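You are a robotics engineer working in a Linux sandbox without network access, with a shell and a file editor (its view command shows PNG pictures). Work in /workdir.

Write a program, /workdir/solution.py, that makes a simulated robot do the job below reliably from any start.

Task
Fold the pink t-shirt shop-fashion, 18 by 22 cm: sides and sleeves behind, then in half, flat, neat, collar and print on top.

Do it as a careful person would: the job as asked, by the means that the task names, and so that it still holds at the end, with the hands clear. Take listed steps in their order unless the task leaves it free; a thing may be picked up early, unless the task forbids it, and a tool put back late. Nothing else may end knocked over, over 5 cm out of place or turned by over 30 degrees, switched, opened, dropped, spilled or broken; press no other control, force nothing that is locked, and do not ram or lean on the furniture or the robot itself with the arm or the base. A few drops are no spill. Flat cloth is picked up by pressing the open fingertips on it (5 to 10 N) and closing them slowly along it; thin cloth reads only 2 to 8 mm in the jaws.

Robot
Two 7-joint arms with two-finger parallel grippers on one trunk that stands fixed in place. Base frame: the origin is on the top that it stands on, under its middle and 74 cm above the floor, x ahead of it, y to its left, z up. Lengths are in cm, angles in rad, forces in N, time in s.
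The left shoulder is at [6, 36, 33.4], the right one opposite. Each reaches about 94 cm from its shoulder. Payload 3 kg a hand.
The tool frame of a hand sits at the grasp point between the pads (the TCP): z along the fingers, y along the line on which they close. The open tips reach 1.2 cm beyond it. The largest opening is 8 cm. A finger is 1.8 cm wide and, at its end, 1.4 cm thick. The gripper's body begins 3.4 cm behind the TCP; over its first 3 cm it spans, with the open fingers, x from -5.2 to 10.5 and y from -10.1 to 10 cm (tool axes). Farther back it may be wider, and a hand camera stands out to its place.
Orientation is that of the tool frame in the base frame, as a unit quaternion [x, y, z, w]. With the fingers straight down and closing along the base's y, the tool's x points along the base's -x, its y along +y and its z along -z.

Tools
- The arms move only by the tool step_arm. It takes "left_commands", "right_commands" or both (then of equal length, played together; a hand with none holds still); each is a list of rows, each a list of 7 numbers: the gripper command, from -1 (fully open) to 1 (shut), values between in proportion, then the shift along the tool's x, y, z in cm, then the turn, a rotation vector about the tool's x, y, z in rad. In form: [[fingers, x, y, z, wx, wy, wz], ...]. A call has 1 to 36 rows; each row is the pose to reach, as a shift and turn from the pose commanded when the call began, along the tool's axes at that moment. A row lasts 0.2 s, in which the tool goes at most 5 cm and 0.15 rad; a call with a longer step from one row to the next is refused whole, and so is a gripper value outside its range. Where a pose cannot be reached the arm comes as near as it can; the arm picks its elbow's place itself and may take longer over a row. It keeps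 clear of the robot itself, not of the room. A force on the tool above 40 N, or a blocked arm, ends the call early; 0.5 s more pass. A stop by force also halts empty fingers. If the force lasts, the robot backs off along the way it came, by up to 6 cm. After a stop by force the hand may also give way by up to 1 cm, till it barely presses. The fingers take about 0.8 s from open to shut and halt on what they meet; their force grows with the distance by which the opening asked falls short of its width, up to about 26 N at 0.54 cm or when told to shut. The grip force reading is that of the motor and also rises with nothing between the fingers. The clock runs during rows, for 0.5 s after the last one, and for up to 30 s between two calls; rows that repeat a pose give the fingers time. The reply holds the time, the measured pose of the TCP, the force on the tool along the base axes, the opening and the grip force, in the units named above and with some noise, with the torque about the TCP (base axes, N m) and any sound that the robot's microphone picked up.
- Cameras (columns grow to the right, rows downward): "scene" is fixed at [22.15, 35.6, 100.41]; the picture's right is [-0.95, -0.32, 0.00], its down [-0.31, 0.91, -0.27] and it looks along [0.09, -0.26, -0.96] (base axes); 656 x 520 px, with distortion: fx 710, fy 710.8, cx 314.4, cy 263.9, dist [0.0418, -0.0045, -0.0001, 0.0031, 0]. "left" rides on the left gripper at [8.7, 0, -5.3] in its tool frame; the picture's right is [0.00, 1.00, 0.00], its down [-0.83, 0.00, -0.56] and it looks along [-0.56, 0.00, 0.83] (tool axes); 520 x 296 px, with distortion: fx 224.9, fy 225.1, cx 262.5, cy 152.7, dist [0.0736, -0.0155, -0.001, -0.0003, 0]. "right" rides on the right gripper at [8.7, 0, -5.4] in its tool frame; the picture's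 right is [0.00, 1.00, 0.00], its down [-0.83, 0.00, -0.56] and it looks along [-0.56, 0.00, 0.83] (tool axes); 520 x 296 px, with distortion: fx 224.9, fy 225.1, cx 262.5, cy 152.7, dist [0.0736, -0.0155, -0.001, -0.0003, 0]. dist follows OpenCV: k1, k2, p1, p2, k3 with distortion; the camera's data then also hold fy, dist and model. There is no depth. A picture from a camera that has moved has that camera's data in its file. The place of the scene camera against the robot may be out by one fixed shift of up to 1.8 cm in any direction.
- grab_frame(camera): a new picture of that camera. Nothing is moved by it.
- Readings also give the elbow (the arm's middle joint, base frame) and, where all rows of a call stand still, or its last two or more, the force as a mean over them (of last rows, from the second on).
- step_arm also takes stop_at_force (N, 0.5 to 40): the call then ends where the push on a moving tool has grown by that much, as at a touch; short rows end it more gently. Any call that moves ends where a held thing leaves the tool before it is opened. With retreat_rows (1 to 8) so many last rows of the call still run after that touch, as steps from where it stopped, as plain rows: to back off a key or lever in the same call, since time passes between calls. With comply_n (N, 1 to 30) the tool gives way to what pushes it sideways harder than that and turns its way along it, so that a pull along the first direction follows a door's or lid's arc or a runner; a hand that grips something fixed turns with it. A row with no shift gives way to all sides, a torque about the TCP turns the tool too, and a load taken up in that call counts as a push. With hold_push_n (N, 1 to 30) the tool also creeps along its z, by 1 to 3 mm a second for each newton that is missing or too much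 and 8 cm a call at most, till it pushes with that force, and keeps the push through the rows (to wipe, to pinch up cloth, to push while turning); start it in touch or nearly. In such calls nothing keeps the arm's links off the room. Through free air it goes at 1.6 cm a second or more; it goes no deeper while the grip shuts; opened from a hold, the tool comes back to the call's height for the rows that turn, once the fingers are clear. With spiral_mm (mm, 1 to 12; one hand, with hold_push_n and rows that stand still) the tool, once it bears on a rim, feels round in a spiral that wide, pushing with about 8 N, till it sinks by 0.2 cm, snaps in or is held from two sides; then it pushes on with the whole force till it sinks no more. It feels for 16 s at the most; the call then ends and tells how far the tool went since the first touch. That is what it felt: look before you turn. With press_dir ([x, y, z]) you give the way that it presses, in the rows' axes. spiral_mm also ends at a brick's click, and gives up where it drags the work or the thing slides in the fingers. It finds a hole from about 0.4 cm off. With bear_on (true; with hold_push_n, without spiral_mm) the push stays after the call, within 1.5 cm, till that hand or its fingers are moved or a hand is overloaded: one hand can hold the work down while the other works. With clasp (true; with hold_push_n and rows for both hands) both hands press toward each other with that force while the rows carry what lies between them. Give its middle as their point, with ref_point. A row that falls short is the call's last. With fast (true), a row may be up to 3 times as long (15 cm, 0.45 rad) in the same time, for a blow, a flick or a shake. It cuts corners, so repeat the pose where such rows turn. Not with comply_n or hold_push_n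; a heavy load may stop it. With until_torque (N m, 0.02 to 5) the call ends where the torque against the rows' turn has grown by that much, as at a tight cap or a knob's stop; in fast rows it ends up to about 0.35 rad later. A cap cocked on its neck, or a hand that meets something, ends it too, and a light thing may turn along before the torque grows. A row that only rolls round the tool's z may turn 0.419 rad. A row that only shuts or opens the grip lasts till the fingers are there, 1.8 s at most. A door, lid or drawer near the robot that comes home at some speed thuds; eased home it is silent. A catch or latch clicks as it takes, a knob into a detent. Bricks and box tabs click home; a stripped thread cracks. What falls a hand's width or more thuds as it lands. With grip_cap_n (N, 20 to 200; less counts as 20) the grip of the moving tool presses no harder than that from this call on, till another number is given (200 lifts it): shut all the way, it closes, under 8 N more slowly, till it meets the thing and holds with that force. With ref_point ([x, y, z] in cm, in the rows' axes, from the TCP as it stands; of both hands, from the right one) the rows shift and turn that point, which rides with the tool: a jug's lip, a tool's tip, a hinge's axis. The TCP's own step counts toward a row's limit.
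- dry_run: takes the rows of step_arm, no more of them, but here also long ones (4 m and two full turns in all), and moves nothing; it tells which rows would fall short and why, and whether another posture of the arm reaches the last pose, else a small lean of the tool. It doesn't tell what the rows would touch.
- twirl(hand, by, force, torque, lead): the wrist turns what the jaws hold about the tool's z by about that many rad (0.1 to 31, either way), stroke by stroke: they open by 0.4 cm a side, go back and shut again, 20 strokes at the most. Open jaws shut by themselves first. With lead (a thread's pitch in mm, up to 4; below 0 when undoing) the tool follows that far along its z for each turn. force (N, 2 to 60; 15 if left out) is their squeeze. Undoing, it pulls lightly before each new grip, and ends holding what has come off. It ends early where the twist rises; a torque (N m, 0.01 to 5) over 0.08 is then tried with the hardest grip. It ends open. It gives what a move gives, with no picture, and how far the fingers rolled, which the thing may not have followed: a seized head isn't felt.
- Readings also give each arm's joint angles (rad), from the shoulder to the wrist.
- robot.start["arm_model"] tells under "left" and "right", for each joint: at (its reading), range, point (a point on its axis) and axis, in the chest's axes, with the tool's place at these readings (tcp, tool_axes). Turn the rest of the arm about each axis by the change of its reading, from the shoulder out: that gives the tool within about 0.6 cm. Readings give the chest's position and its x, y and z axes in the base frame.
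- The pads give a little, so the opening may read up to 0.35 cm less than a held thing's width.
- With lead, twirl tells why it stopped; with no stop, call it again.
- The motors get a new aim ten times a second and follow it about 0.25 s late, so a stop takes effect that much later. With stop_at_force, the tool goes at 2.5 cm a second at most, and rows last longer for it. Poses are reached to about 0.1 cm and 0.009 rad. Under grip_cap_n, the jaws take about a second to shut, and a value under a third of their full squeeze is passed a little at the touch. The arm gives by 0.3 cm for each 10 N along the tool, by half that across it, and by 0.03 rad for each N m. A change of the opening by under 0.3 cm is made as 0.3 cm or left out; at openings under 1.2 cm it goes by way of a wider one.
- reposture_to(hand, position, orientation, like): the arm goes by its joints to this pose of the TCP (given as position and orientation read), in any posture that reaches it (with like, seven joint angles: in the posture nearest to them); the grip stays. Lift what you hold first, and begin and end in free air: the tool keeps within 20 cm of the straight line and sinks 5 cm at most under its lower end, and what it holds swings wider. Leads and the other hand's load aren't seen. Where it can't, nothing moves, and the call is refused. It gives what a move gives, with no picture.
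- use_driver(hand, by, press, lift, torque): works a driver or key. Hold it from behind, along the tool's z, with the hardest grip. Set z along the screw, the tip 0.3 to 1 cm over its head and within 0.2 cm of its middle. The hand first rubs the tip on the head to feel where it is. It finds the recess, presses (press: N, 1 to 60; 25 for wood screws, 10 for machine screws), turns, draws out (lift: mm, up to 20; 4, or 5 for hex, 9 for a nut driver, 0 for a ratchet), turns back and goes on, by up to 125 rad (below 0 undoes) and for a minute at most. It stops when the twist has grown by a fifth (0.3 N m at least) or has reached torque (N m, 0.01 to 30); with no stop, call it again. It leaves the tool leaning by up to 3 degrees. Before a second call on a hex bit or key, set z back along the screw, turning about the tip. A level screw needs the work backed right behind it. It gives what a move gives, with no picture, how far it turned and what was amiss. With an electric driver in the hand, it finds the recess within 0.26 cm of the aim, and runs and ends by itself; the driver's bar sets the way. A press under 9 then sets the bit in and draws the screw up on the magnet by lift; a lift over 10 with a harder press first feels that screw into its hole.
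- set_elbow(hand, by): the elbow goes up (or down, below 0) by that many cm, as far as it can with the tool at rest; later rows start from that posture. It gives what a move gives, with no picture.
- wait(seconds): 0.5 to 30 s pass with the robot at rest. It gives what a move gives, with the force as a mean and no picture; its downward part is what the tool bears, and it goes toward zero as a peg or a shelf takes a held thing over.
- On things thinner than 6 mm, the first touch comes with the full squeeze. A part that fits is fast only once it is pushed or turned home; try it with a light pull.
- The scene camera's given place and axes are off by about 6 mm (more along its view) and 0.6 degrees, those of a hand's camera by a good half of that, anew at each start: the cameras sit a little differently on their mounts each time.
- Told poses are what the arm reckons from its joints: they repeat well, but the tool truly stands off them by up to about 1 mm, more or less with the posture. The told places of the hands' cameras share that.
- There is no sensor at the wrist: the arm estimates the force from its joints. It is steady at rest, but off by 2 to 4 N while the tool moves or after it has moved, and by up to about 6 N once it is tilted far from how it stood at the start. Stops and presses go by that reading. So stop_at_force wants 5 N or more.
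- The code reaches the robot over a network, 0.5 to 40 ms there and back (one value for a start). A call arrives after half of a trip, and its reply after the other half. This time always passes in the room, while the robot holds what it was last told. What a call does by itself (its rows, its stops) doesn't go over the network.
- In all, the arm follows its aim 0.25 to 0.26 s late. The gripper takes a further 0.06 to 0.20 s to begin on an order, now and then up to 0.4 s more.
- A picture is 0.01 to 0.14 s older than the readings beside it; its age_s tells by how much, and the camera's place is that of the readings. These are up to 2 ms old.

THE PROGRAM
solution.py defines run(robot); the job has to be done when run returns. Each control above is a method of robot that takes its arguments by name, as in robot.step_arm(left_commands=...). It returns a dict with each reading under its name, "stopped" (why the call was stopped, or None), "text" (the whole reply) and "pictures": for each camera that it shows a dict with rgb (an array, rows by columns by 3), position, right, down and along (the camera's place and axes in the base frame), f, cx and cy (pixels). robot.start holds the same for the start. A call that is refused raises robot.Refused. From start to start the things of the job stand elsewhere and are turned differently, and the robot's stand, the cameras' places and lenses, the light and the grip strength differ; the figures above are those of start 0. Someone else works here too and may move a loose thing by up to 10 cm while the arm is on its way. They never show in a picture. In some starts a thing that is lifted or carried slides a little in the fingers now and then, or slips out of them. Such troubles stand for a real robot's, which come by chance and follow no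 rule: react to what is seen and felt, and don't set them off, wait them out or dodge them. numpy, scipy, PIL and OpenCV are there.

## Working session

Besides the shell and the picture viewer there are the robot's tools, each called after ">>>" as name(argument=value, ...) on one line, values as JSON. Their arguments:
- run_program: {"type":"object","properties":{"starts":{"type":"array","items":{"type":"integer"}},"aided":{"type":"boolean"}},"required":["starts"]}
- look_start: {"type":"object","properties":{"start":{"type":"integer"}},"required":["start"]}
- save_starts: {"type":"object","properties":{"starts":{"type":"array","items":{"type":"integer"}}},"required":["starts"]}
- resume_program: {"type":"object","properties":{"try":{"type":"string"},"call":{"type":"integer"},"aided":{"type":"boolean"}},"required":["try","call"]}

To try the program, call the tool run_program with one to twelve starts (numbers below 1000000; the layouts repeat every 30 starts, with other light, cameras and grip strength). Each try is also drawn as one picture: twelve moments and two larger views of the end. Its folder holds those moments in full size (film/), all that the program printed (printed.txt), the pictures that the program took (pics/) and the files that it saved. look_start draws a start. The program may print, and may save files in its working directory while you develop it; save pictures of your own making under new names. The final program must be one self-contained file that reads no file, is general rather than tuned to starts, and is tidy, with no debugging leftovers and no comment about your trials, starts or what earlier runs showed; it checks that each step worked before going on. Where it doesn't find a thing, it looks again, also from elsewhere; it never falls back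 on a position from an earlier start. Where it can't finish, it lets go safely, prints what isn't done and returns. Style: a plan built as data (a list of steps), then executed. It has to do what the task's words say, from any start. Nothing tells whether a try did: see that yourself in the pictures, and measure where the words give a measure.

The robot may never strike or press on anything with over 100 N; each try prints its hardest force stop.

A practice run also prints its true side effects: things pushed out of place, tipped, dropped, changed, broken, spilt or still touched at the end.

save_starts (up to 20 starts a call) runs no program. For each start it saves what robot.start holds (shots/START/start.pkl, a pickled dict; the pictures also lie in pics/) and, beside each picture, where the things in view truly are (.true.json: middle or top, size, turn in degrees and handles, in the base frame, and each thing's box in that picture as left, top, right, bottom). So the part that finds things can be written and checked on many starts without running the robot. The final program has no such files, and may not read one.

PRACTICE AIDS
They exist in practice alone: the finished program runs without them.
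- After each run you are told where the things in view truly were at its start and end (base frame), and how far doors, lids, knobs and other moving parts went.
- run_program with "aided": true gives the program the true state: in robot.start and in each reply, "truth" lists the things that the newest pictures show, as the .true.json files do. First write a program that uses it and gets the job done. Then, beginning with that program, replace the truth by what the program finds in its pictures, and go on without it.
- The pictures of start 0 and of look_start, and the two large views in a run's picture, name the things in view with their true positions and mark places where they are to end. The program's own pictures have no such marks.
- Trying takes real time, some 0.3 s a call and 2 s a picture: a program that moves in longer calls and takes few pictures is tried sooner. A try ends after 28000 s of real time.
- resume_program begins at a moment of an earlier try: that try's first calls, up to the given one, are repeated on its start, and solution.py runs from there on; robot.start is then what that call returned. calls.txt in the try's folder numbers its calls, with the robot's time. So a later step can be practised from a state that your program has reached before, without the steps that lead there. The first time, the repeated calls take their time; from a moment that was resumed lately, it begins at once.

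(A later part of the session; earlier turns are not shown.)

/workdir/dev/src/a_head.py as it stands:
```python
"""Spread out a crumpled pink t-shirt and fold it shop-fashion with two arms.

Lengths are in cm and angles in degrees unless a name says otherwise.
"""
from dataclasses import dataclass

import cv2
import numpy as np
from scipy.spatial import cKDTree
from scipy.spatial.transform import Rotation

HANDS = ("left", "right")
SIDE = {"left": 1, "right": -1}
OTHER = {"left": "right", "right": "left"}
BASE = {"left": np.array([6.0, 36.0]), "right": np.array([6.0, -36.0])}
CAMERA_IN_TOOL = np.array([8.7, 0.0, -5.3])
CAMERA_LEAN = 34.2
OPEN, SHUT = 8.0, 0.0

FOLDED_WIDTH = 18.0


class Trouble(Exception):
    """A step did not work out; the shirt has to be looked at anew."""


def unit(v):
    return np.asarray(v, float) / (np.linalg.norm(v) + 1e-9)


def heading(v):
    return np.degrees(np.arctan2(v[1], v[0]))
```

```bash
cd /workdir; cat src/a_head.py; cat src/c_shape.py; cat dev/tf.py; cat dev/mont.py dev/zoom.py; cat dev/kin.py
```

```text
import os,glob,pickle,time; os.chdir('/workdir/dev')
exec(open('lib0.py').read()); exec(open('vis0.py').read())
exec(open('src/a_head.py').read()); exec(open('src/c_shape.py').read())
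t=time.time(); S=spread_shapes(); print(time.time()-t,[(s.name,round(s.area)) for s in S]); ims=[]
for f in sorted(glob.glob('../runs/008_*/snap_15.pkl'))+sorted(glob.glob('../runs/007_*/snap_04.pkl')):
    c=pickle.load(open(f,'rb'))['left']; top=topview(c); m=pink(top)
    rim,nr=rim_of(m,RES); rim=np.array([X1,Y1])-rim; nr=-nr
    t=time.time(); F=sorted([Fit(s,rim,nr,np.array([GX[m].mean(),GY[m].mean()])) for s in S],key=lambda f:f.error)
    print(f[8:20],round(m.sum()/25),[(x.shape.name[:4],x.shape.sides,round(x.error,2)) for x in F[:4]],round(time.time()-t,1))
    b=F[0]; im=draw(top,None,[b.place(mark(k,s)) for k in('tip','hem') for s in b.shape.sides])
    for p in b.shape.rim@b.turn.T+b.shift: cv2.circle(im,(int((Y1-p[1])*RES),int((X1-p[0])*RES)),1,(0,255,0),-1)
    ims.append(im[30:280,130:490])
while len(ims)%5: ims.append(0*ims[0])
cv2.imwrite('v.png',np.vstack([np.hstack(ims[i:i+5]) for i in range(0,len(ims),5)])[:,:,::-1])
import sys,cv2,numpy as np,glob
# mont.py scale cols files...
sc=float(sys.argv[1]); cols=int(sys.argv[2]); fs=sys.argv[3:]
ims=[cv2.resize(cv2.imread(f),None,fx=sc,fy=sc,interpolation=cv2.INTER_CUBIC if sc>1 else cv2.INTER_AREA) for f in fs]
for im,f in zip(ims,fs): cv2.putText(im,f.split('/')[-1][:-4],(5,18),0,.55,(0,0,255),1)
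rows=[]
for i in range(0,len(ims),cols):
    r=ims[i:i+cols]; H=max(x.shape[0] for x in r)
    rows.append(np.hstack([np.pad(x,((0,H-x.shape[0]),(0,0),(0,0))) for x in r]))
W=max(r.shape[1] for r in rows)
cv2.imwrite('/workdir/dev/v.png',np.vstack([np.pad(r,((0,0),(0,W-r.shape[1]),(0,0))) for r in rows]))
import sys,pickle,numpy as np,cv2,os
os.chdir('/workdir/dev')
from geo import *
# zoom.py cols x0 x1 y0 y1 res files
cols=int(sys.argv[1]); x0,x1,y0,y1,res=map(float,sys.argv[2:7]); ims=[]
for f in sys.argv[7:]:
    f=f if f.startswith('/') else '/workdir/'+f
    c=list(pickle.load(open(f,'rb')).values())[0]
    im=top(c,c['rgb'],x0,x1,y0,y1,res,z=.3); cv2.putText(im,f.split('/')[-2][-7:]+' '+f.split('/')[-1][5:-4],(25,im.shape[0]-6),0,.45,(255,0,0),1); ims.append(im)
while len(ims)%cols: ims.append(0*ims[0])
cv2.imwrite('v.png',np.vstack([np.hstack(ims[i:i+cols]) for i in range(0,len(ims),cols)])[:,:,::-1])
import numpy as np,pickle
from scipy.spatial.transform import Rotation as Rot
from scipy.optimize import least_squares
exec(open('/workdir/dev/lib0.py').read())
M=pickle.load(open('/workdir/shots/0/start.pkl','rb'))['arm_model']
def rod(a,t):
    K=np.array([[0,-a[2],a[1]],[a[2],0,-a[0]],[-a[1],a[0],0]]); return np.eye(3)+np.sin(t)*K+(1-np.cos(t))*K@K
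def fk(h,q):
    m=M[h]; R=np.eye(3); t=np.array([0,0,33.4]); pts=[]; ax=[]
    for i in range(7):
        p=np.array(m['point'][i]); a=np.array(m['axis'][i]); a/=np.linalg.norm(a)
        pts.append(R@p+t); ax.append(R@a)
        Ri=rod(a,q[i]-m['at'][i]); t=t+R@(p-Ri@p); R=R@Ri
    return R@np.array(m['tcp'])+t,R@np.array(m['tool_axes']).T,np.array(pts),np.array(ax)
def ik(h,p,R,q0=None,w3=0.3):
    lo,hi=np.array(M[h]['range']).T
    s=-1 if h=='left' else 1
    sh=np.array([6,-36*s]); az=np.arctan2(p[1]-sh[1],p[0]-6)
    q=np.array([s*az,0,0,2.2,0,1.0,0]) if q0 is None else np.array(q0)
    def f(q):
        P,Q,_,_=fk(h,q)
        return np.r_[P-p,30*Rot.from_matrix(Q@R.T).as_rotvec(),w3*q[2]*.3]
    r=least_squares(f,np.clip(q,lo+.03,hi-.03),bounds=(lo+.02,hi-.02),max_nfev=60)
    return r.x,np.linalg.norm(r.fun[:6])
def show(h,p,R,q0=None):
    q,e=ik(h,np.array(p,float),R,q0); _,_,pts,_=fk(h,q)
    print(h,np.round(p,1),'err %.2f'%e,q.round(2),'elb',pts[3].round(0),'wr',pts[5].round(0)); return q
if __name__=='__main__':
    for y in (10,15,20,25):
      for x in (16,20,24):
        az=np.degrees(np.arctan2(y-36,x-6))
        for yaw,pit in ((az,-30),(0,-30),(0,0)):
            print(round(yaw),pit,end=' '); show('left',[x,y,1.5],ori(yaw,pit))
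    print('air')
    for z in (12,20,35):
        for pit in (60,75,90): show('right',[38,0,z],ori(60,pit)); show('right',[38,0,z],ori(90,pit))
    for pit in (0,30,60,90): show('left',[38,0,72],ori(-48,pit))cat: src/a_head.py: No such file or directory
cat: src/c_shape.py: No such file or directory
```

```bash
cd /workdir/dev; ls src; cat src/a_head.py; cat src/c_shape.py; cat geo.py; cat ../shots/0/pics/*scene*.true.json | head -80; ls ../shots/0 ../shots/0/pics ../runs/008_start6 ../runs/008_start6/film
```

```text
a_head.py
c_shape.py
"""Spread out a crumpled pink t-shirt and fold it shop-fashion with two arms.

Lengths are in cm and angles in degrees unless a name says otherwise.
"""
from dataclasses import dataclass

import cv2
import numpy as np
from scipy.spatial import cKDTree
from scipy.spatial.transform import Rotation

HANDS = ("left", "right")
SIDE = {"left": 1, "right": -1}
OTHER = {"left": "right", "right": "left"}
BASE = {"left": np.array([6.0, 36.0]), "right": np.array([6.0, -36.0])}
CAMERA_IN_TOOL = np.array([8.7, 0.0, -5.3])
CAMERA_LEAN = 34.2
OPEN, SHUT = 8.0, 0.0

FOLDED_WIDTH = 18.0


class Trouble(Exception):
    """A step did not work out; the shirt has to be looked at anew."""


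def unit(v):
    return np.asarray(v, float) / (np.linalg.norm(v) + 1e-9)


def heading(v):
    return np.degrees(np.arctan2(v[1], v[0]))


# ---------------------------------------------------------------- the shirt's outline

# The flat shirt: u runs across it from the middle, v down from the top of the collar.
MARKS = {"neck": (5.4, 0.0), "seam": (13.5, 4.2), "tip": (24.0, 8.4), "cuff": (20.0, 17.0),
         "pit": (15.3, 15.5), "hem": (15.0, 43.0)}
HALF_OUTLINE = np.array([(2.8, 1.9), MARKS["neck"], (6.5, 1.2), MARKS["seam"], MARKS["tip"],
                         MARKS["cuff"], MARKS["pit"], MARKS["hem"]])
OUTLINE = np.vstack([[(0.0, 2.3)], HALF_OUTLINE, HALF_OUTLINE[::-1] * (-1, 1)])


def mark(name, side):
    return np.array(MARKS[name]) * (side, 1)


def folded_over(points, folds):
    """Where points of the flat shirt lie after the folds.

    A fold is a point and a normal; what lies on the normal's side is turned over.
    """
    points = np.array(points, float)
    for at, normal in folds:
        beyond = np.maximum((points - at) @ normal, 0)
        points = points - 2 * beyond[..., None] * normal
    return points


def fold_through(a, b, towards):
    normal = unit([b[1] - a[1], a[0] - b[0]])
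    return np.array(a, float), normal * np.sign((np.array(towards) - a) @ normal)


def side_fold(side):
    return np.array([side * FOLDED_WIDTH / 2, 0.0]), np.array([side, 0.0])


def rim_of(mask, per_cm, step=1.0):
    """Evenly spaced points and outward normals round the largest patch of a mask."""
    contours = cv2.findContours(mask.astype(np.uint8), cv2.RETR_EXTERNAL, cv2.CHAIN_APPROX_NONE)[0]
    ring = max(contours, key=cv2.contourArea)[:, 0, ::-1] / per_cm
    ring = sum(np.roll(ring, k, 0) for k in (-1, 0, 1)) / 3
    ring = np.vstack([ring, ring[:1]])
    run = np.r_[0, np.cumsum(np.linalg.norm(np.diff(ring, axis=0), axis=1))]
    at = np.linspace(0, run[-1], max(int(run[-1] / step), 8), endpoint=False)
    points = np.stack([np.interp(at, run, ring[:, k]) for k in (0, 1)], 1)
    along = np.roll(points, -1, 0) - np.roll(points, 1, 0)
    along /= np.linalg.norm(along, axis=1, keepdims=True) + 1e-9
    normals = along[:, ::-1] * (1, -1)
    return points, normals * np.sign(np.sum((points - points.mean(0)) * normals))


class Shape:
    """The shirt's outline with some folds in it."""

    PER_CM = 5

    def __init__(self, name, folds=(), sides=()):
        self.name, self.folds, self.sides = name, folds, sides
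        origin, size = np.array([-50.0, -30.0]), (100 * self.PER_CM,) * 2
        flat, mask = np.zeros(size, np.uint8), np.zeros(size, np.uint8)
        cv2.fillPoly(flat, [np.round((OUTLINE - origin) * self.PER_CM)[:, ::-1].astype(np.int32)], 1)
        cloth = folded_over(np.argwhere(flat) / self.PER_CM + origin, folds)
        mask[tuple(np.round((cloth - origin) * self.PER_CM).astype(int).T)] = 1
        mask = cv2.morphologyEx(mask, cv2.MORPH_CLOSE, np.ones((3, 3), np.uint8))
        self.rim, self.normals = rim_of(mask, self.PER_CM)
        self.rim += origin
        self.middle = np.argwhere(mask).mean(0) / self.PER_CM + origin
        self.area = mask.sum() / self.PER_CM ** 2


def spread_shapes():
    """Outlines in which a whole side of the shirt, sleeve and hem corner, lies open."""
    shapes = [Shape("flat", (), (1, -1)),
              Shape("yoke over", [fold_through(mark("tip", 1), mark("tip", -1), (0, 0))], (1, -1))]
    for s in (1, -1):
        shapes.append(Shape("one side folded", [side_fold(-s)], (s,)))
        for held in (mark("tip", -s), (mark("tip", -s) + mark("cuff", -s)) / 2, mark("seam", -s)):
            shapes.append(Shape("diagonal", [fold_through(held, mark("hem", s) + (0, 1), mark("hem", -s))], (s,)))
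    return shapes


def pair_up(a, a_normals, b, b_normals):
    """Index pairs of nearest points of like direction, from both outlines."""
    fa, fb = np.c_[a, 1.5 * a_normals], np.c_[b, 1.5 * b_normals]
    return (np.r_[np.arange(len(a)), cKDTree(fa).query(fb)[1]],
            np.r_[cKDTree(fb).query(fa)[1], np.arange(len(b))])


def turn_matrix(rad):
    return np.array([[np.cos(rad), -np.sin(rad)], [np.sin(rad), np.cos(rad)]])


class Fit:
    """A shape laid on the outline seen: rigidly at first, then bent a little."""

    def __init__(self, shape, rim, normals, middle):
        self.shape = shape
        starts = [turn_matrix(a) for a in np.radians(np.arange(0, 360, 20))]
        tries = [self.settle(t, middle - t @ shape.middle, rim[::2], normals[::2], 2, 4) for t in starts]
        tries = [self.settle(t, s, rim, normals, 1, 12) for _, t, s in sorted(tries, key=lambda t: t[0])[:2]]
        self.error, self.turn, self.shift = min(tries, key=lambda t: t[0])
        self.weights = np.zeros_like(shape.rim)
        kernel = self.kernel(shape.rim)
        rigid = shape.rim @ self.turn.T + self.shift
        for stiffness in (30, 10, 5, 3, 2, 1, 1):
            i, j = pair_up(rigid + kernel @ self.weights, shape.normals @ self.turn.T, rim, normals)
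            count, pull = np.bincount(i).astype(float), np.zeros_like(rigid)
            np.add.at(pull, i, rim[j] - rigid[i])
            self.weights = np.linalg.solve(count[:, None] * kernel + stiffness * np.eye(len(rigid)), pull)

    def settle(self, turn, shift, rim, normals, skip, rounds):
        own, own_normals = self.shape.rim[::skip], self.shape.normals[::skip]
        for _ in range(rounds):
            i, j = pair_up(own @ turn.T + shift, own_normals @ turn.T, rim, normals)
            a, b = own[i], rim[j]
            gap = np.linalg.norm(a @ turn.T + shift - b, axis=1)
            w = 1 / np.maximum(gap, 1.0)
            ma, mb = w @ a / w.sum(), w @ b / w.sum()
            cov = (w[:, None] * (a - ma)).T @ (b - mb)
            turn = turn_matrix(np.arctan2(cov[0, 1] - cov[1, 0], np.trace(cov)))
            shift = mb - turn @ ma
        return np.sqrt(np.mean(gap ** 2)), turn, shift

    def kernel(self, points):
        return np.exp(-np.sum((points[:, None] - self.shape.rim) ** 2, -1) / (2 * 7.0 ** 2))

    def place(self, point):
        """Where on the table a point of the flat shirt lies."""
        p = folded_over([point], self.shape.folds)
        return (p @ self.turn.T + self.shift + self.kernel(p) @ self.weights)[0]

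import numpy as np,cv2
def project(cam,P):
    P=np.asarray(P,float)-np.asarray(cam['position'])
    z=P@np.asarray(cam['along']); z=np.where(z>1e-3,z,np.nan)
    x=P@np.asarray(cam['right'])/z; y=P@np.asarray(cam['down'])/z
    k1,k2,p1,p2,k3=cam.get('dist',[0]*5)
    r=x*x+y*y; r=np.where(r<3,r,np.nan)
    s=1+k1*r+k2*r*r+k3*r**3
    u=x*s+2*p1*x*y+p2*(r+2*x*x); v=y*s+p1*(r+2*y*y)+2*p2*x*y
    return np.stack([cam['f']*u+cam['cx'],cam.get('fy',cam['f'])*v+cam['cy']],-1)
def top(cam,rgb,x0=-15,x1=85,y0=-60,y1=80,res=4,z=0,grid=True):
    xs=x1-np.arange(int((x1-x0)*res))/res; ys=y1-np.arange(int((y1-y0)*res))/res
    X,Y=np.meshgrid(xs,ys,indexing='ij')
    uv=np.nan_to_num(project(cam,np.stack([X,Y,0*X+z],-1)),nan=-9).astype(np.float32)
    im=cv2.remap(rgb,uv[...,0],uv[...,1],cv2.INTER_CUBIC)
    if grid:
        for x in range(int(np.ceil(x0/10))*10,int(x1)+1,10):
            r=int((x1-x)*res); cv2.putText(im,str(x),(0,r),0,.35,(255,255,0),1)
            for y in range(int(np.ceil(y0/10))*10,int(y1)+1,10):
                c=int((y1-y)*res); cv2.circle(im,(c,r),1,(0,0,255),-1)
        for y in range(int(np.ceil(y0/10))*10,int(y1)+1,10):
            cv2.putText(im,str(y),(int((y1-y)*res),10),0,.35,(255,255,0),1)
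    return im
{"time_s": 0.0, "things": [{"name": "pink t-shirt", "centre": [28.0, 33.8, 2.2], "corners": [[18.6, 24.9, 0.6], [33.0, 23.8, 1.5], [37.0, 37.0, 1.7], [21.8, 43.0, 1.1]], "top_z": 6.5, "own_corners": [[31.8, 29.7, 0.3], [27.3, 34.0, 0.2], [32.9, 38.8, 0.1], [18.4, 26.1, 0.2]], "lies_open": 0.22, "neck": [23.3, 37.1, 0.2], "box": [204, 370, 364, 493]}, {"name": "gear clock leaflet", "centre": [50.3, 76.5, 9.3], "size": [42.0, 19.3, 26.5], "yaw": -90.0, "tilt": 0, "foot_top_z": [-4.0, 22.5]}]}../runs/008_start6:
calls.txt
film
film.png
log.txt
pics
printed.txt
snap_00.pkl
snap_01.pkl
snap_02side.pkl
snap_03side.pkl
snap_04near.pkl
snap_05shut.pkl
snap_06side.pkl
snap_07side.pkl
snap_08near.pkl
snap_09shut.pkl
snap_10side.pkl
snap_11side.pkl
snap_12near.pkl
snap_13shut.pkl
snap_14two.pkl
snap_15.pkl
solution.py
top_16v.png

../runs/008_start6/film:
00_0s.png
01_7s.png
02_18s.png
03_23s.png
04_30s.png
05_36s.png
06_42s.png
07_47s.png
08_54s.png
09_60s.png
10_67s.png
11_68s.png

../shots/0:
pics
start.pkl

../shots/0/pics:
000_left.json
000_left.png
000_left.true.json
000_right.json
000_right.png
000_right.true.json
000_scene.json
000_scene.png
000_scene.true.json
```

View /workdir/runs/008_start6/film.png

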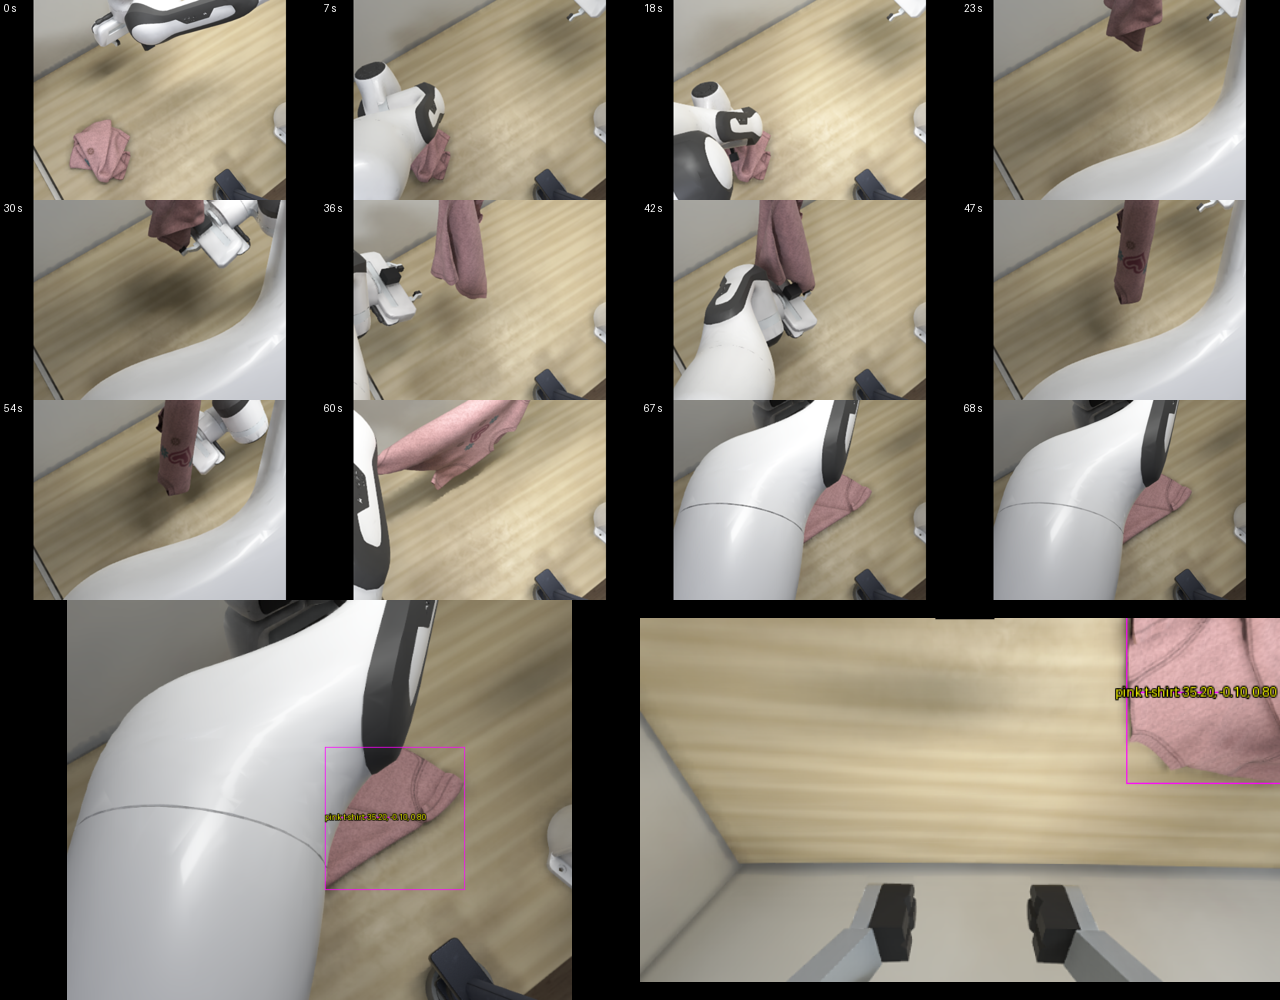

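```bash
cd /workdir; cat runs/008_start6/log.txt | cut -c1-230; cat runs/008_start6/calls.txt | cut -c1-100 | tail -20; python3 dev/mont.py 0.75 4 runs/008_start*/top_16v.png
```

```text
[go] t=3.1 real=3 stop=None  | l [37.78, 28.06, 39.6] F[2.0, -1.1, -0.6] o7.99 g0.0 | r [37.74, -29.97, 36.63] F[-0.9, 2.5, -1.1] o7.99 g0.0
truth [([[37.1, 21.4, 0.3], [36.2, 27.5, 0.2], [43.6, 27.9, 0.1], [24.3, 26.7, 0.2]], [34.9, 32.4, 0.2], 0.22, 6.5)]
truth [([[37.1, 21.4, 0.3], [36.2, 27.5, 0.2], [43.6, 27.9, 0.1], [24.3, 26.7, 0.2]], [34.9, 32.4, 0.2], 0.22, 6.5)]
[go] t=7.0 real=10 stop=None  | l [39.01, 27.17, 13.97] F[2.5, 0.3, 0.2] o4.0 g0.1 | r [42.0, -30.1, 29.98] F[-0.4, 0.9, -0.8] o7.99 g0.1
[above] t=7.9 real=15 stop=None  | l [39.15, 27.15, 7.02] F[0.8, -1.3, 0.6] o4.0 g0.1 | r [42.0, -30.11, 29.98] F[-1.5, 0.2, -0.2] o7.99 g0.0
[touch] t=10.4 real=71 stop=stopped in row 2 (left hand): the force on th  | l [39.14, 27.12, 3.29] F[2.2, -1.2, 3.4] o4.0 g0.7 | r [42.0, -30.1, 29.98] F[-1.4, 0.5, 0.1] o7.99 g0.1
[shut] t=18.1 real=286 stop=None  | l [39.08, 27.2, 3.04] F[2.7, -1.6, 6.3] o0.86 g7.5 | r [42.0, -30.1, 29.98] F[-1.6, 0.4, 0.2] o7.99 g0.1
[go] t=23.5 real=350 stop=None  | l [39.79, -2.76, 69.89] F[-1.7, 0.5, 0.9] o0.52 g31.5 | r [42.0, -30.1, 29.98] F[-1.9, 0.7, 0.1] o7.99 g0.0
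[side] t=24.8 real=362 stop=None  | l [39.8, -2.73, 70.01] F[-0.7, 0.1, 1.5] o0.52 g30.9 | r [47.03, -18.5, 29.24] F[-1.8, 1.0, 0.9] o7.99 g0.0
truth [([[42.3, -8.7, 45.8], [44.9, -7.7, 60.2], [46.3, -10.3, 57.9], [38.5, -4.1, 36.7]], [44.8, -7.0, 51.7], 0.11, 71.6)]
[side] t=25.9 real=373 stop=None  | l [39.78, -2.77, 69.93] F[-1.4, 0.8, 2.1] o0.52 g30.9 | r [34.99, -18.49, 29.21] F[-1.4, 0.3, -1.6] o7.99 g0.0
truth [([[42.3, -9.0, 45.8], [44.9, -7.8, 60.1], [46.4, -10.4, 57.9], [38.5, -4.5, 36.6]], [44.8, -7.1, 51.7], 0.11, 71.5)]
tip [37.1 -4.7 36.2] [(array([ 47.02, -27.7 ,  24.98]), array([-0.39461141,  0.91871022,  0.44331353])), (array([ 35.  , -27.67,  24.93]), array([0.09208045, 0.99539956, 0.49092786]))]
[near] t=27.3 real=386 stop=None  | l [39.79, -2.77, 69.93] F[-1.4, 0.7, 1.1] o0.52 g30.4 | r [37.13, -12.02, 40.91] F[-1.3, 1.7, -1.7] o7.99 g0.2
truth [([[42.3, -9.0, 45.8], [44.8, -7.8, 60.1], [46.3, -10.4, 57.9], [38.5, -4.4, 36.6]], [44.8, -7.1, 51.6], 0.11, 71.5)]
[airshut] t=30.2 real=414 stop=None  | l [39.78, -2.78, 69.94] F[-1.2, 0.1, 1.2] o0.52 g31.3 | r [37.13, -4.26, 37.76] F[-2.6, 0.0, 0.5] o0.25 g31.2
truth [([[42.0, -8.9, 45.7], [44.8, -7.8, 60.1], [46.3, -10.4, 57.9], [37.2, -5.5, 36.6]], [44.5, -7.1, 51.6], 0.11, 71.5)]
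L 31.920704204437634
[go] t=31.8 real=441 stop=None  | l [39.99, 14.02, 62.07] F[0.1, -1.8, 1.3] o0.5 g31.1 | r [39.9, -14.09, 51.97] F[-3.2, 1.1, -1.7] o0.25 g31.3
[go] t=35.2 real=488 stop=None  | l [44.11, 26.01, 34.95] F[-0.7, 0.3, 3.8] o7.97 g0.0 | r [40.0, 3.01, 70.07] F[-1.8, -1.1, 0.7] o0.25 g31.0
[side] t=36.3 real=498 stop=None  | l [46.97, 18.76, 29.18] F[-0.9, -0.2, 2.7] o7.97 g0.0 | r [40.0, 3.03, 70.07] F[-1.6, -1.1, -1.2] o0.25 g30.6
truth [([[35.9, 10.3, 38.0], [34.0, 3.2, 21.9], [46.8, 7.7, 25.3], [39.3, 1.6, 69.9]], [42.9, -1.7, 49.1], 0.13, 71.8)]
[side] t=37.4 real=510 stop=None  | l [35.04, 18.72, 29.24] F[0.3, 0.4, 3.1] o7.97 g0.0 | r [39.99, 3.05, 70.05] F[-2.1, -0.6, 0.4] o0.25 g31.4
truth [([[36.2, 10.1, 37.9], [34.0, 4.0, 21.8], [46.9, 7.6, 25.3], [39.3, 1.6, 69.9]], [42.7, -1.6, 49.1], 0.12, 71.8)]
tip [34.7  2.5 21.9] [(array([46.99, 28.06, 25.  ]), array([-0.43222817, -0.90154229, -0.10595808])), (array([35.01, 28.01, 25.04]), array([-0.01080965, -0.9997507 , -0.12837306]))]
[near] t=38.6 real=521 stop=None  | l [34.69, 9.87, 26.66] F[-2.3, 0.6, 4.2] o7.97 g0.0 | r [40.0, 3.04, 70.05] F[-2.0, -0.1, 2.1] o0.25 g31.0
truth [([[36.1, 10.0, 37.9], [33.7, 4.1, 21.9], [46.7, 7.5, 25.3], [39.3, 1.6, 69.9]], [42.5, -1.7, 49.1], 0.12, 71.7)]
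[airshut] t=41.5 real=545 stop=None  | l [34.67, 2.07, 23.55] F[-1.3, 0.1, 3.1] o0.2 g31.3 | r [39.99, 3.05, 70.05] F[-1.7, -0.4, -0.9] o0.25 g31.0
truth [([[35.0, 8.7, 37.9], [34.6, 0.5, 22.5], [46.9, 7.8, 25.3], [39.3, 1.6, 69.9]], [43.1, -1.7, 49.1], 0.13, 71.8)]
L 46.38689169364724
[go] t=43.6 real=566 stop=None  | l [39.97, 14.17, 51.95] F[-0.4, -0.1, 3.7] o0.2 g31.6 | r [39.96, -14.06, 62.01] F[-2.2, 0.5, -1.2] o0.25 g30.7
[go] t=47.1 real=598 stop=None  | l [39.97, -3.0, 70.11] F[-0.9, 0.3, 1.8] o0.2 g31.2 | r [44.0, -26.01, 34.94] F[-1.4, 0.7, -1.4] o7.96 g0.1
[side] t=48.2 real=607 stop=None  | l [39.97, -2.96, 70.09] F[-0.9, -0.5, 2.3] o0.2 g31.0 | r [47.05, -18.76, 29.19] F[-1.5, 1.1, -0.1] o7.96 g0.0
truth [([[39.7, -5.5, 44.1], [40.3, -3.6, 68.4], [45.3, -4.6, 34.8], [43.8, -5.8, 20.9]], [37.7, 2.2, 27.2], 0.11, 71.2)]
[side] t=49.4 real=615 stop=None  | l [39.94, -3.02, 70.14] F[-0.9, 0.0, 1.9] o0.2 g31.1 | r [34.95, -18.73, 29.32] F[-3.4, 1.6, -0.9] o7.96 g0.1
truth [([[39.8, -6.0, 44.2], [40.2, -3.7, 68.5], [45.3, -5.0, 34.8], [44.4, -7.5, 21.0]], [37.9, 1.4, 27.1], 0.11, 71.2)]
tip [42.4 -6.9 21.1] [(array([ 47.05, -27.98,  25.01]), array([-0.2145938 ,  0.97517385, -0.17760193])), (array([ 34.93, -28.  ,  25.11]), array([ 0.33488296,  0.94108938, -0.18289832]))]
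[near] t=50.5 real=623 stop=None  | l [39.93, -3.03, 70.11] F[-0.8, -0.1, 1.3] o0.2 g31.4 | r [42.47, -14.37, 25.81] F[-2.8, 0.1, 1.6] o7.96 g0.1
truth [([[40.0, -6.4, 44.2], [40.2, -3.7, 68.4], [45.6, -5.1, 34.8], [45.0, -8.4, 21.1]], [38.1, 1.0, 27.0], 0.12, 71.2)]
[airshut] t=54.3 real=647 stop=None  | l [39.94, -3.02, 70.09] F[-1.6, 0.1, 1.5] o0.2 g30.4 | r [42.39, -6.46, 22.7] F[-2.3, 0.6, -0.3] o0.25 g31.1
truth [([[40.4, -5.8, 44.1], [40.3, -3.7, 68.4], [46.0, -4.3, 34.9], [42.4, -6.5, 20.7]], [38.2, 1.6, 27.1], 0.11, 71.2)]
L 47.210547624765084
[go] t=56.6 real=671 stop=None  | l [47.93, 19.21, 42.07] F[0.6, -0.6, 1.9] o0.2 g31.0 | r [47.94, -19.11, 42.14] F[-0.8, 1.0, -1.7] o0.25 g30.9
[stretch] t=59.9 real=697 stop=None  | l [48.06, 26.05, 41.98] F[-0.3, -2.7, 0.1] o0.2 g31.2 | r [48.07, -26.12, 41.93] F[-1.2, 2.5, -1.3] o0.25 g31.2
truth [([[52.3, 3.1, 26.1], [48.0, 25.6, 40.2], [48.2, 9.9, 11.1], [48.1, -27.6, 40.6]], [47.6, -13.9, 20.5], 0.2, 43.4)]
[go] t=63.0 real=720 stop=None  | l [27.9, 25.66, 3.03] F[0.9, -1.2, -1.6] o0.2 g31.2 | r [27.88, -25.5, 3.09] F[-0.4, 0.4, -1.0] o0.25 g30.8
[go] t=66.9 real=729 stop=None  | l [37.76, -0.06, 46.61] F[2.0, 0.9, -0.7] o4.0 g0.1 | r [34.97, -44.97, 40.04] F[-1.2, -0.1, -0.8] o3.94 g0.2
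[look] t=68.1 real=731 stop=None  | l [37.79, 0.0, 46.59] F[2.0, -0.1, 0.0] o7.99 g0.0 | r [34.99, -44.93, 40.02] F[-1.1, -0.1, -0.9] o3.94 g0.2
truth [([[43.4, 3.6, 0.7], [27.2, 26.4, 1.0], [48.1, 9.5, 0.1], [29.5, -23.6, 2.2]], [46.4, -13.3, 0.4], 0.61, 3.2)]
25 41.5 s step_arm
26 41.5 s grab_frame
27 43.6 s step_arm
28 47.1 s step_arm
29 48.2 s step_arm
30 48.2 s grab_frame
31 49.4 s step_arm
32 49.4 s grab_frame
33 50.5 s step_arm
34 50.5 s grab_frame
35 54.3 s step_arm
36 54.3 s grab_frame
37 56.6 s step_arm
38 59.9 s step_arm
39 60.0 s grab_frame
40 60.0 s grab_frame
41 63.0 s step_arm
42 66.9 s step_arm
43 68.1 s step_arm
44 68.1 s grab_frame
```

View /workdir/dev/v.png

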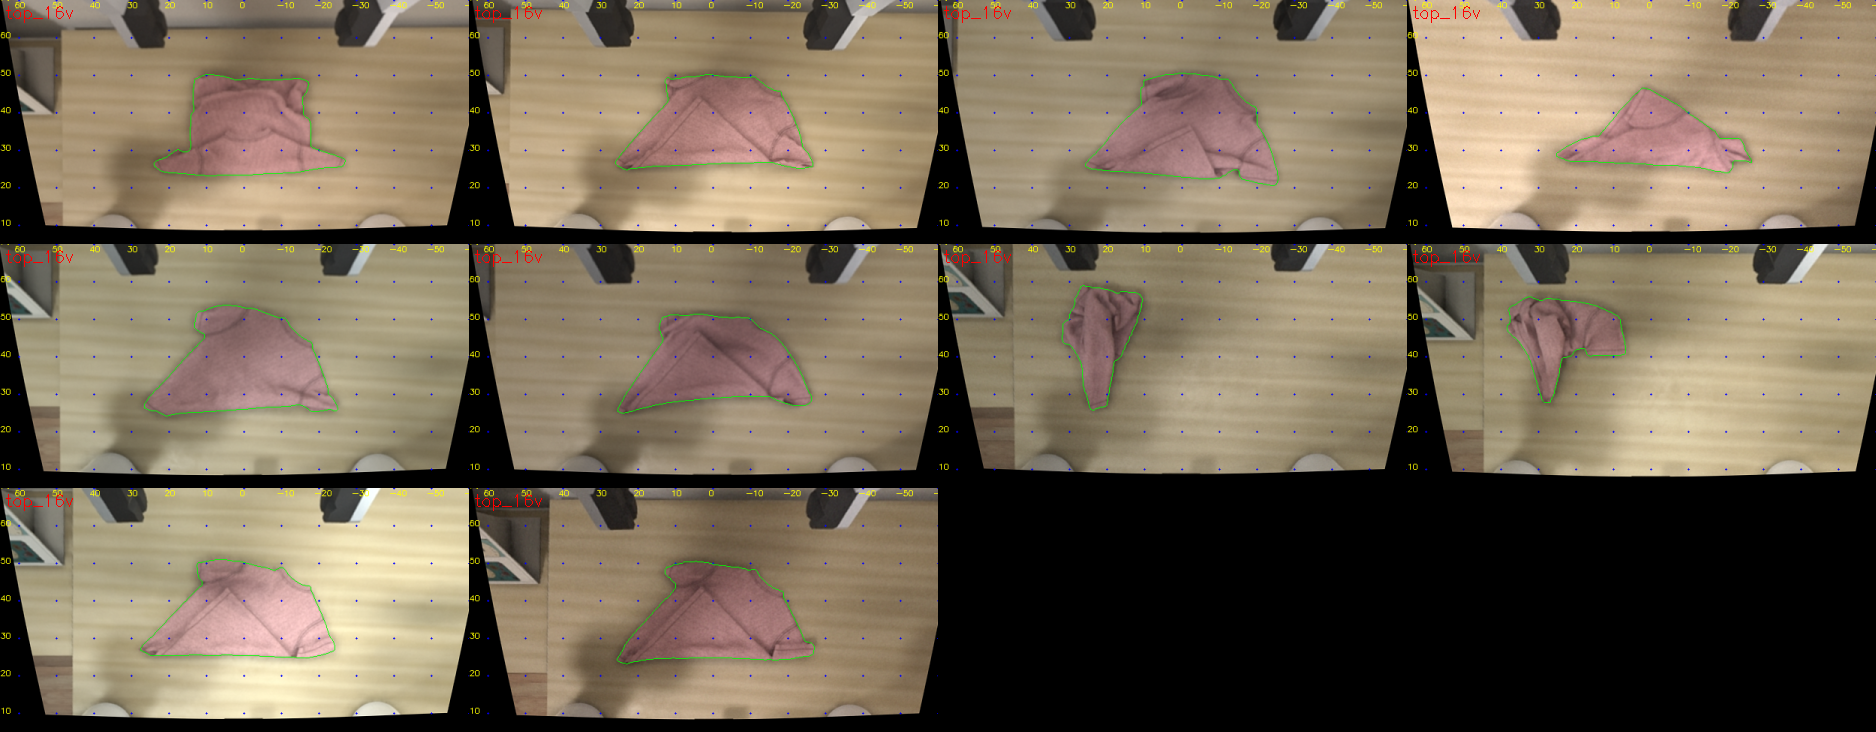

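```bash
cd /workdir/dev; python3 - <<'E'
import pickle,cv2,numpy as np,glob
ims=[]
for s in (6,2,1,0):
    d=pickle.load(open(f'../runs/008_start{s}/snap_14two.pkl','rb'))
    e=pickle.load(open(f'../runs/008_start{s}/snap_11side.pkl','rb'))
    ims.append(np.hstack([d['left']['rgb'],d['right']['rgb'],list(e.values())[0]['rgb']]))
cv2.imwrite('v.png',np.vstack(ims)[:,:,::-1])
print({k:v for k,v in d['left'].items() if k!='rgb'})
E
python3 mont.py 1 2 ../runs/008_start6/film/09_60s.png ../runs/008_start6/film/07_47s.png >/dev/null; cp v.png v2.png
python3 - <<'E'
import pickle,cv2,numpy as np,glob
ims=[]
for s in (6,2,1,0):
    d=pickle.load(open(f'/workdir/runs/008_start{s}/snap_14two.pkl','rb'))
    e=pickle.load(open(f'/workdir/runs/008_start{s}/snap_11side.pkl','rb'))
    ims.append(np.hstack([d['left']['rgb'],d['right']['rgb'],list(e.values())[0]['rgb']]))
cv2.imwrite('/workdir/dev/v.png',np.vstack(ims)[:,:,::-1])
E
```

```text
{'position': array([47.98, 35.56, 44.05]), 'right': array([1.0e+00, 4.0e-04, 5.1e-03]), 'down': array([-0.0039, -0.5877,  0.8091]), 'along': array([ 0.0033, -0.8091, -0.5877]), 'f': 224.9, 'cx': 262.5, 'cy': 152.7, 'fy': 225.1, 'dist': array([ 0.0736, -0.0155, -0.001 , -0.0003,  0.    ]), 'model': 'radial', 'age_s': 0.021}
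```

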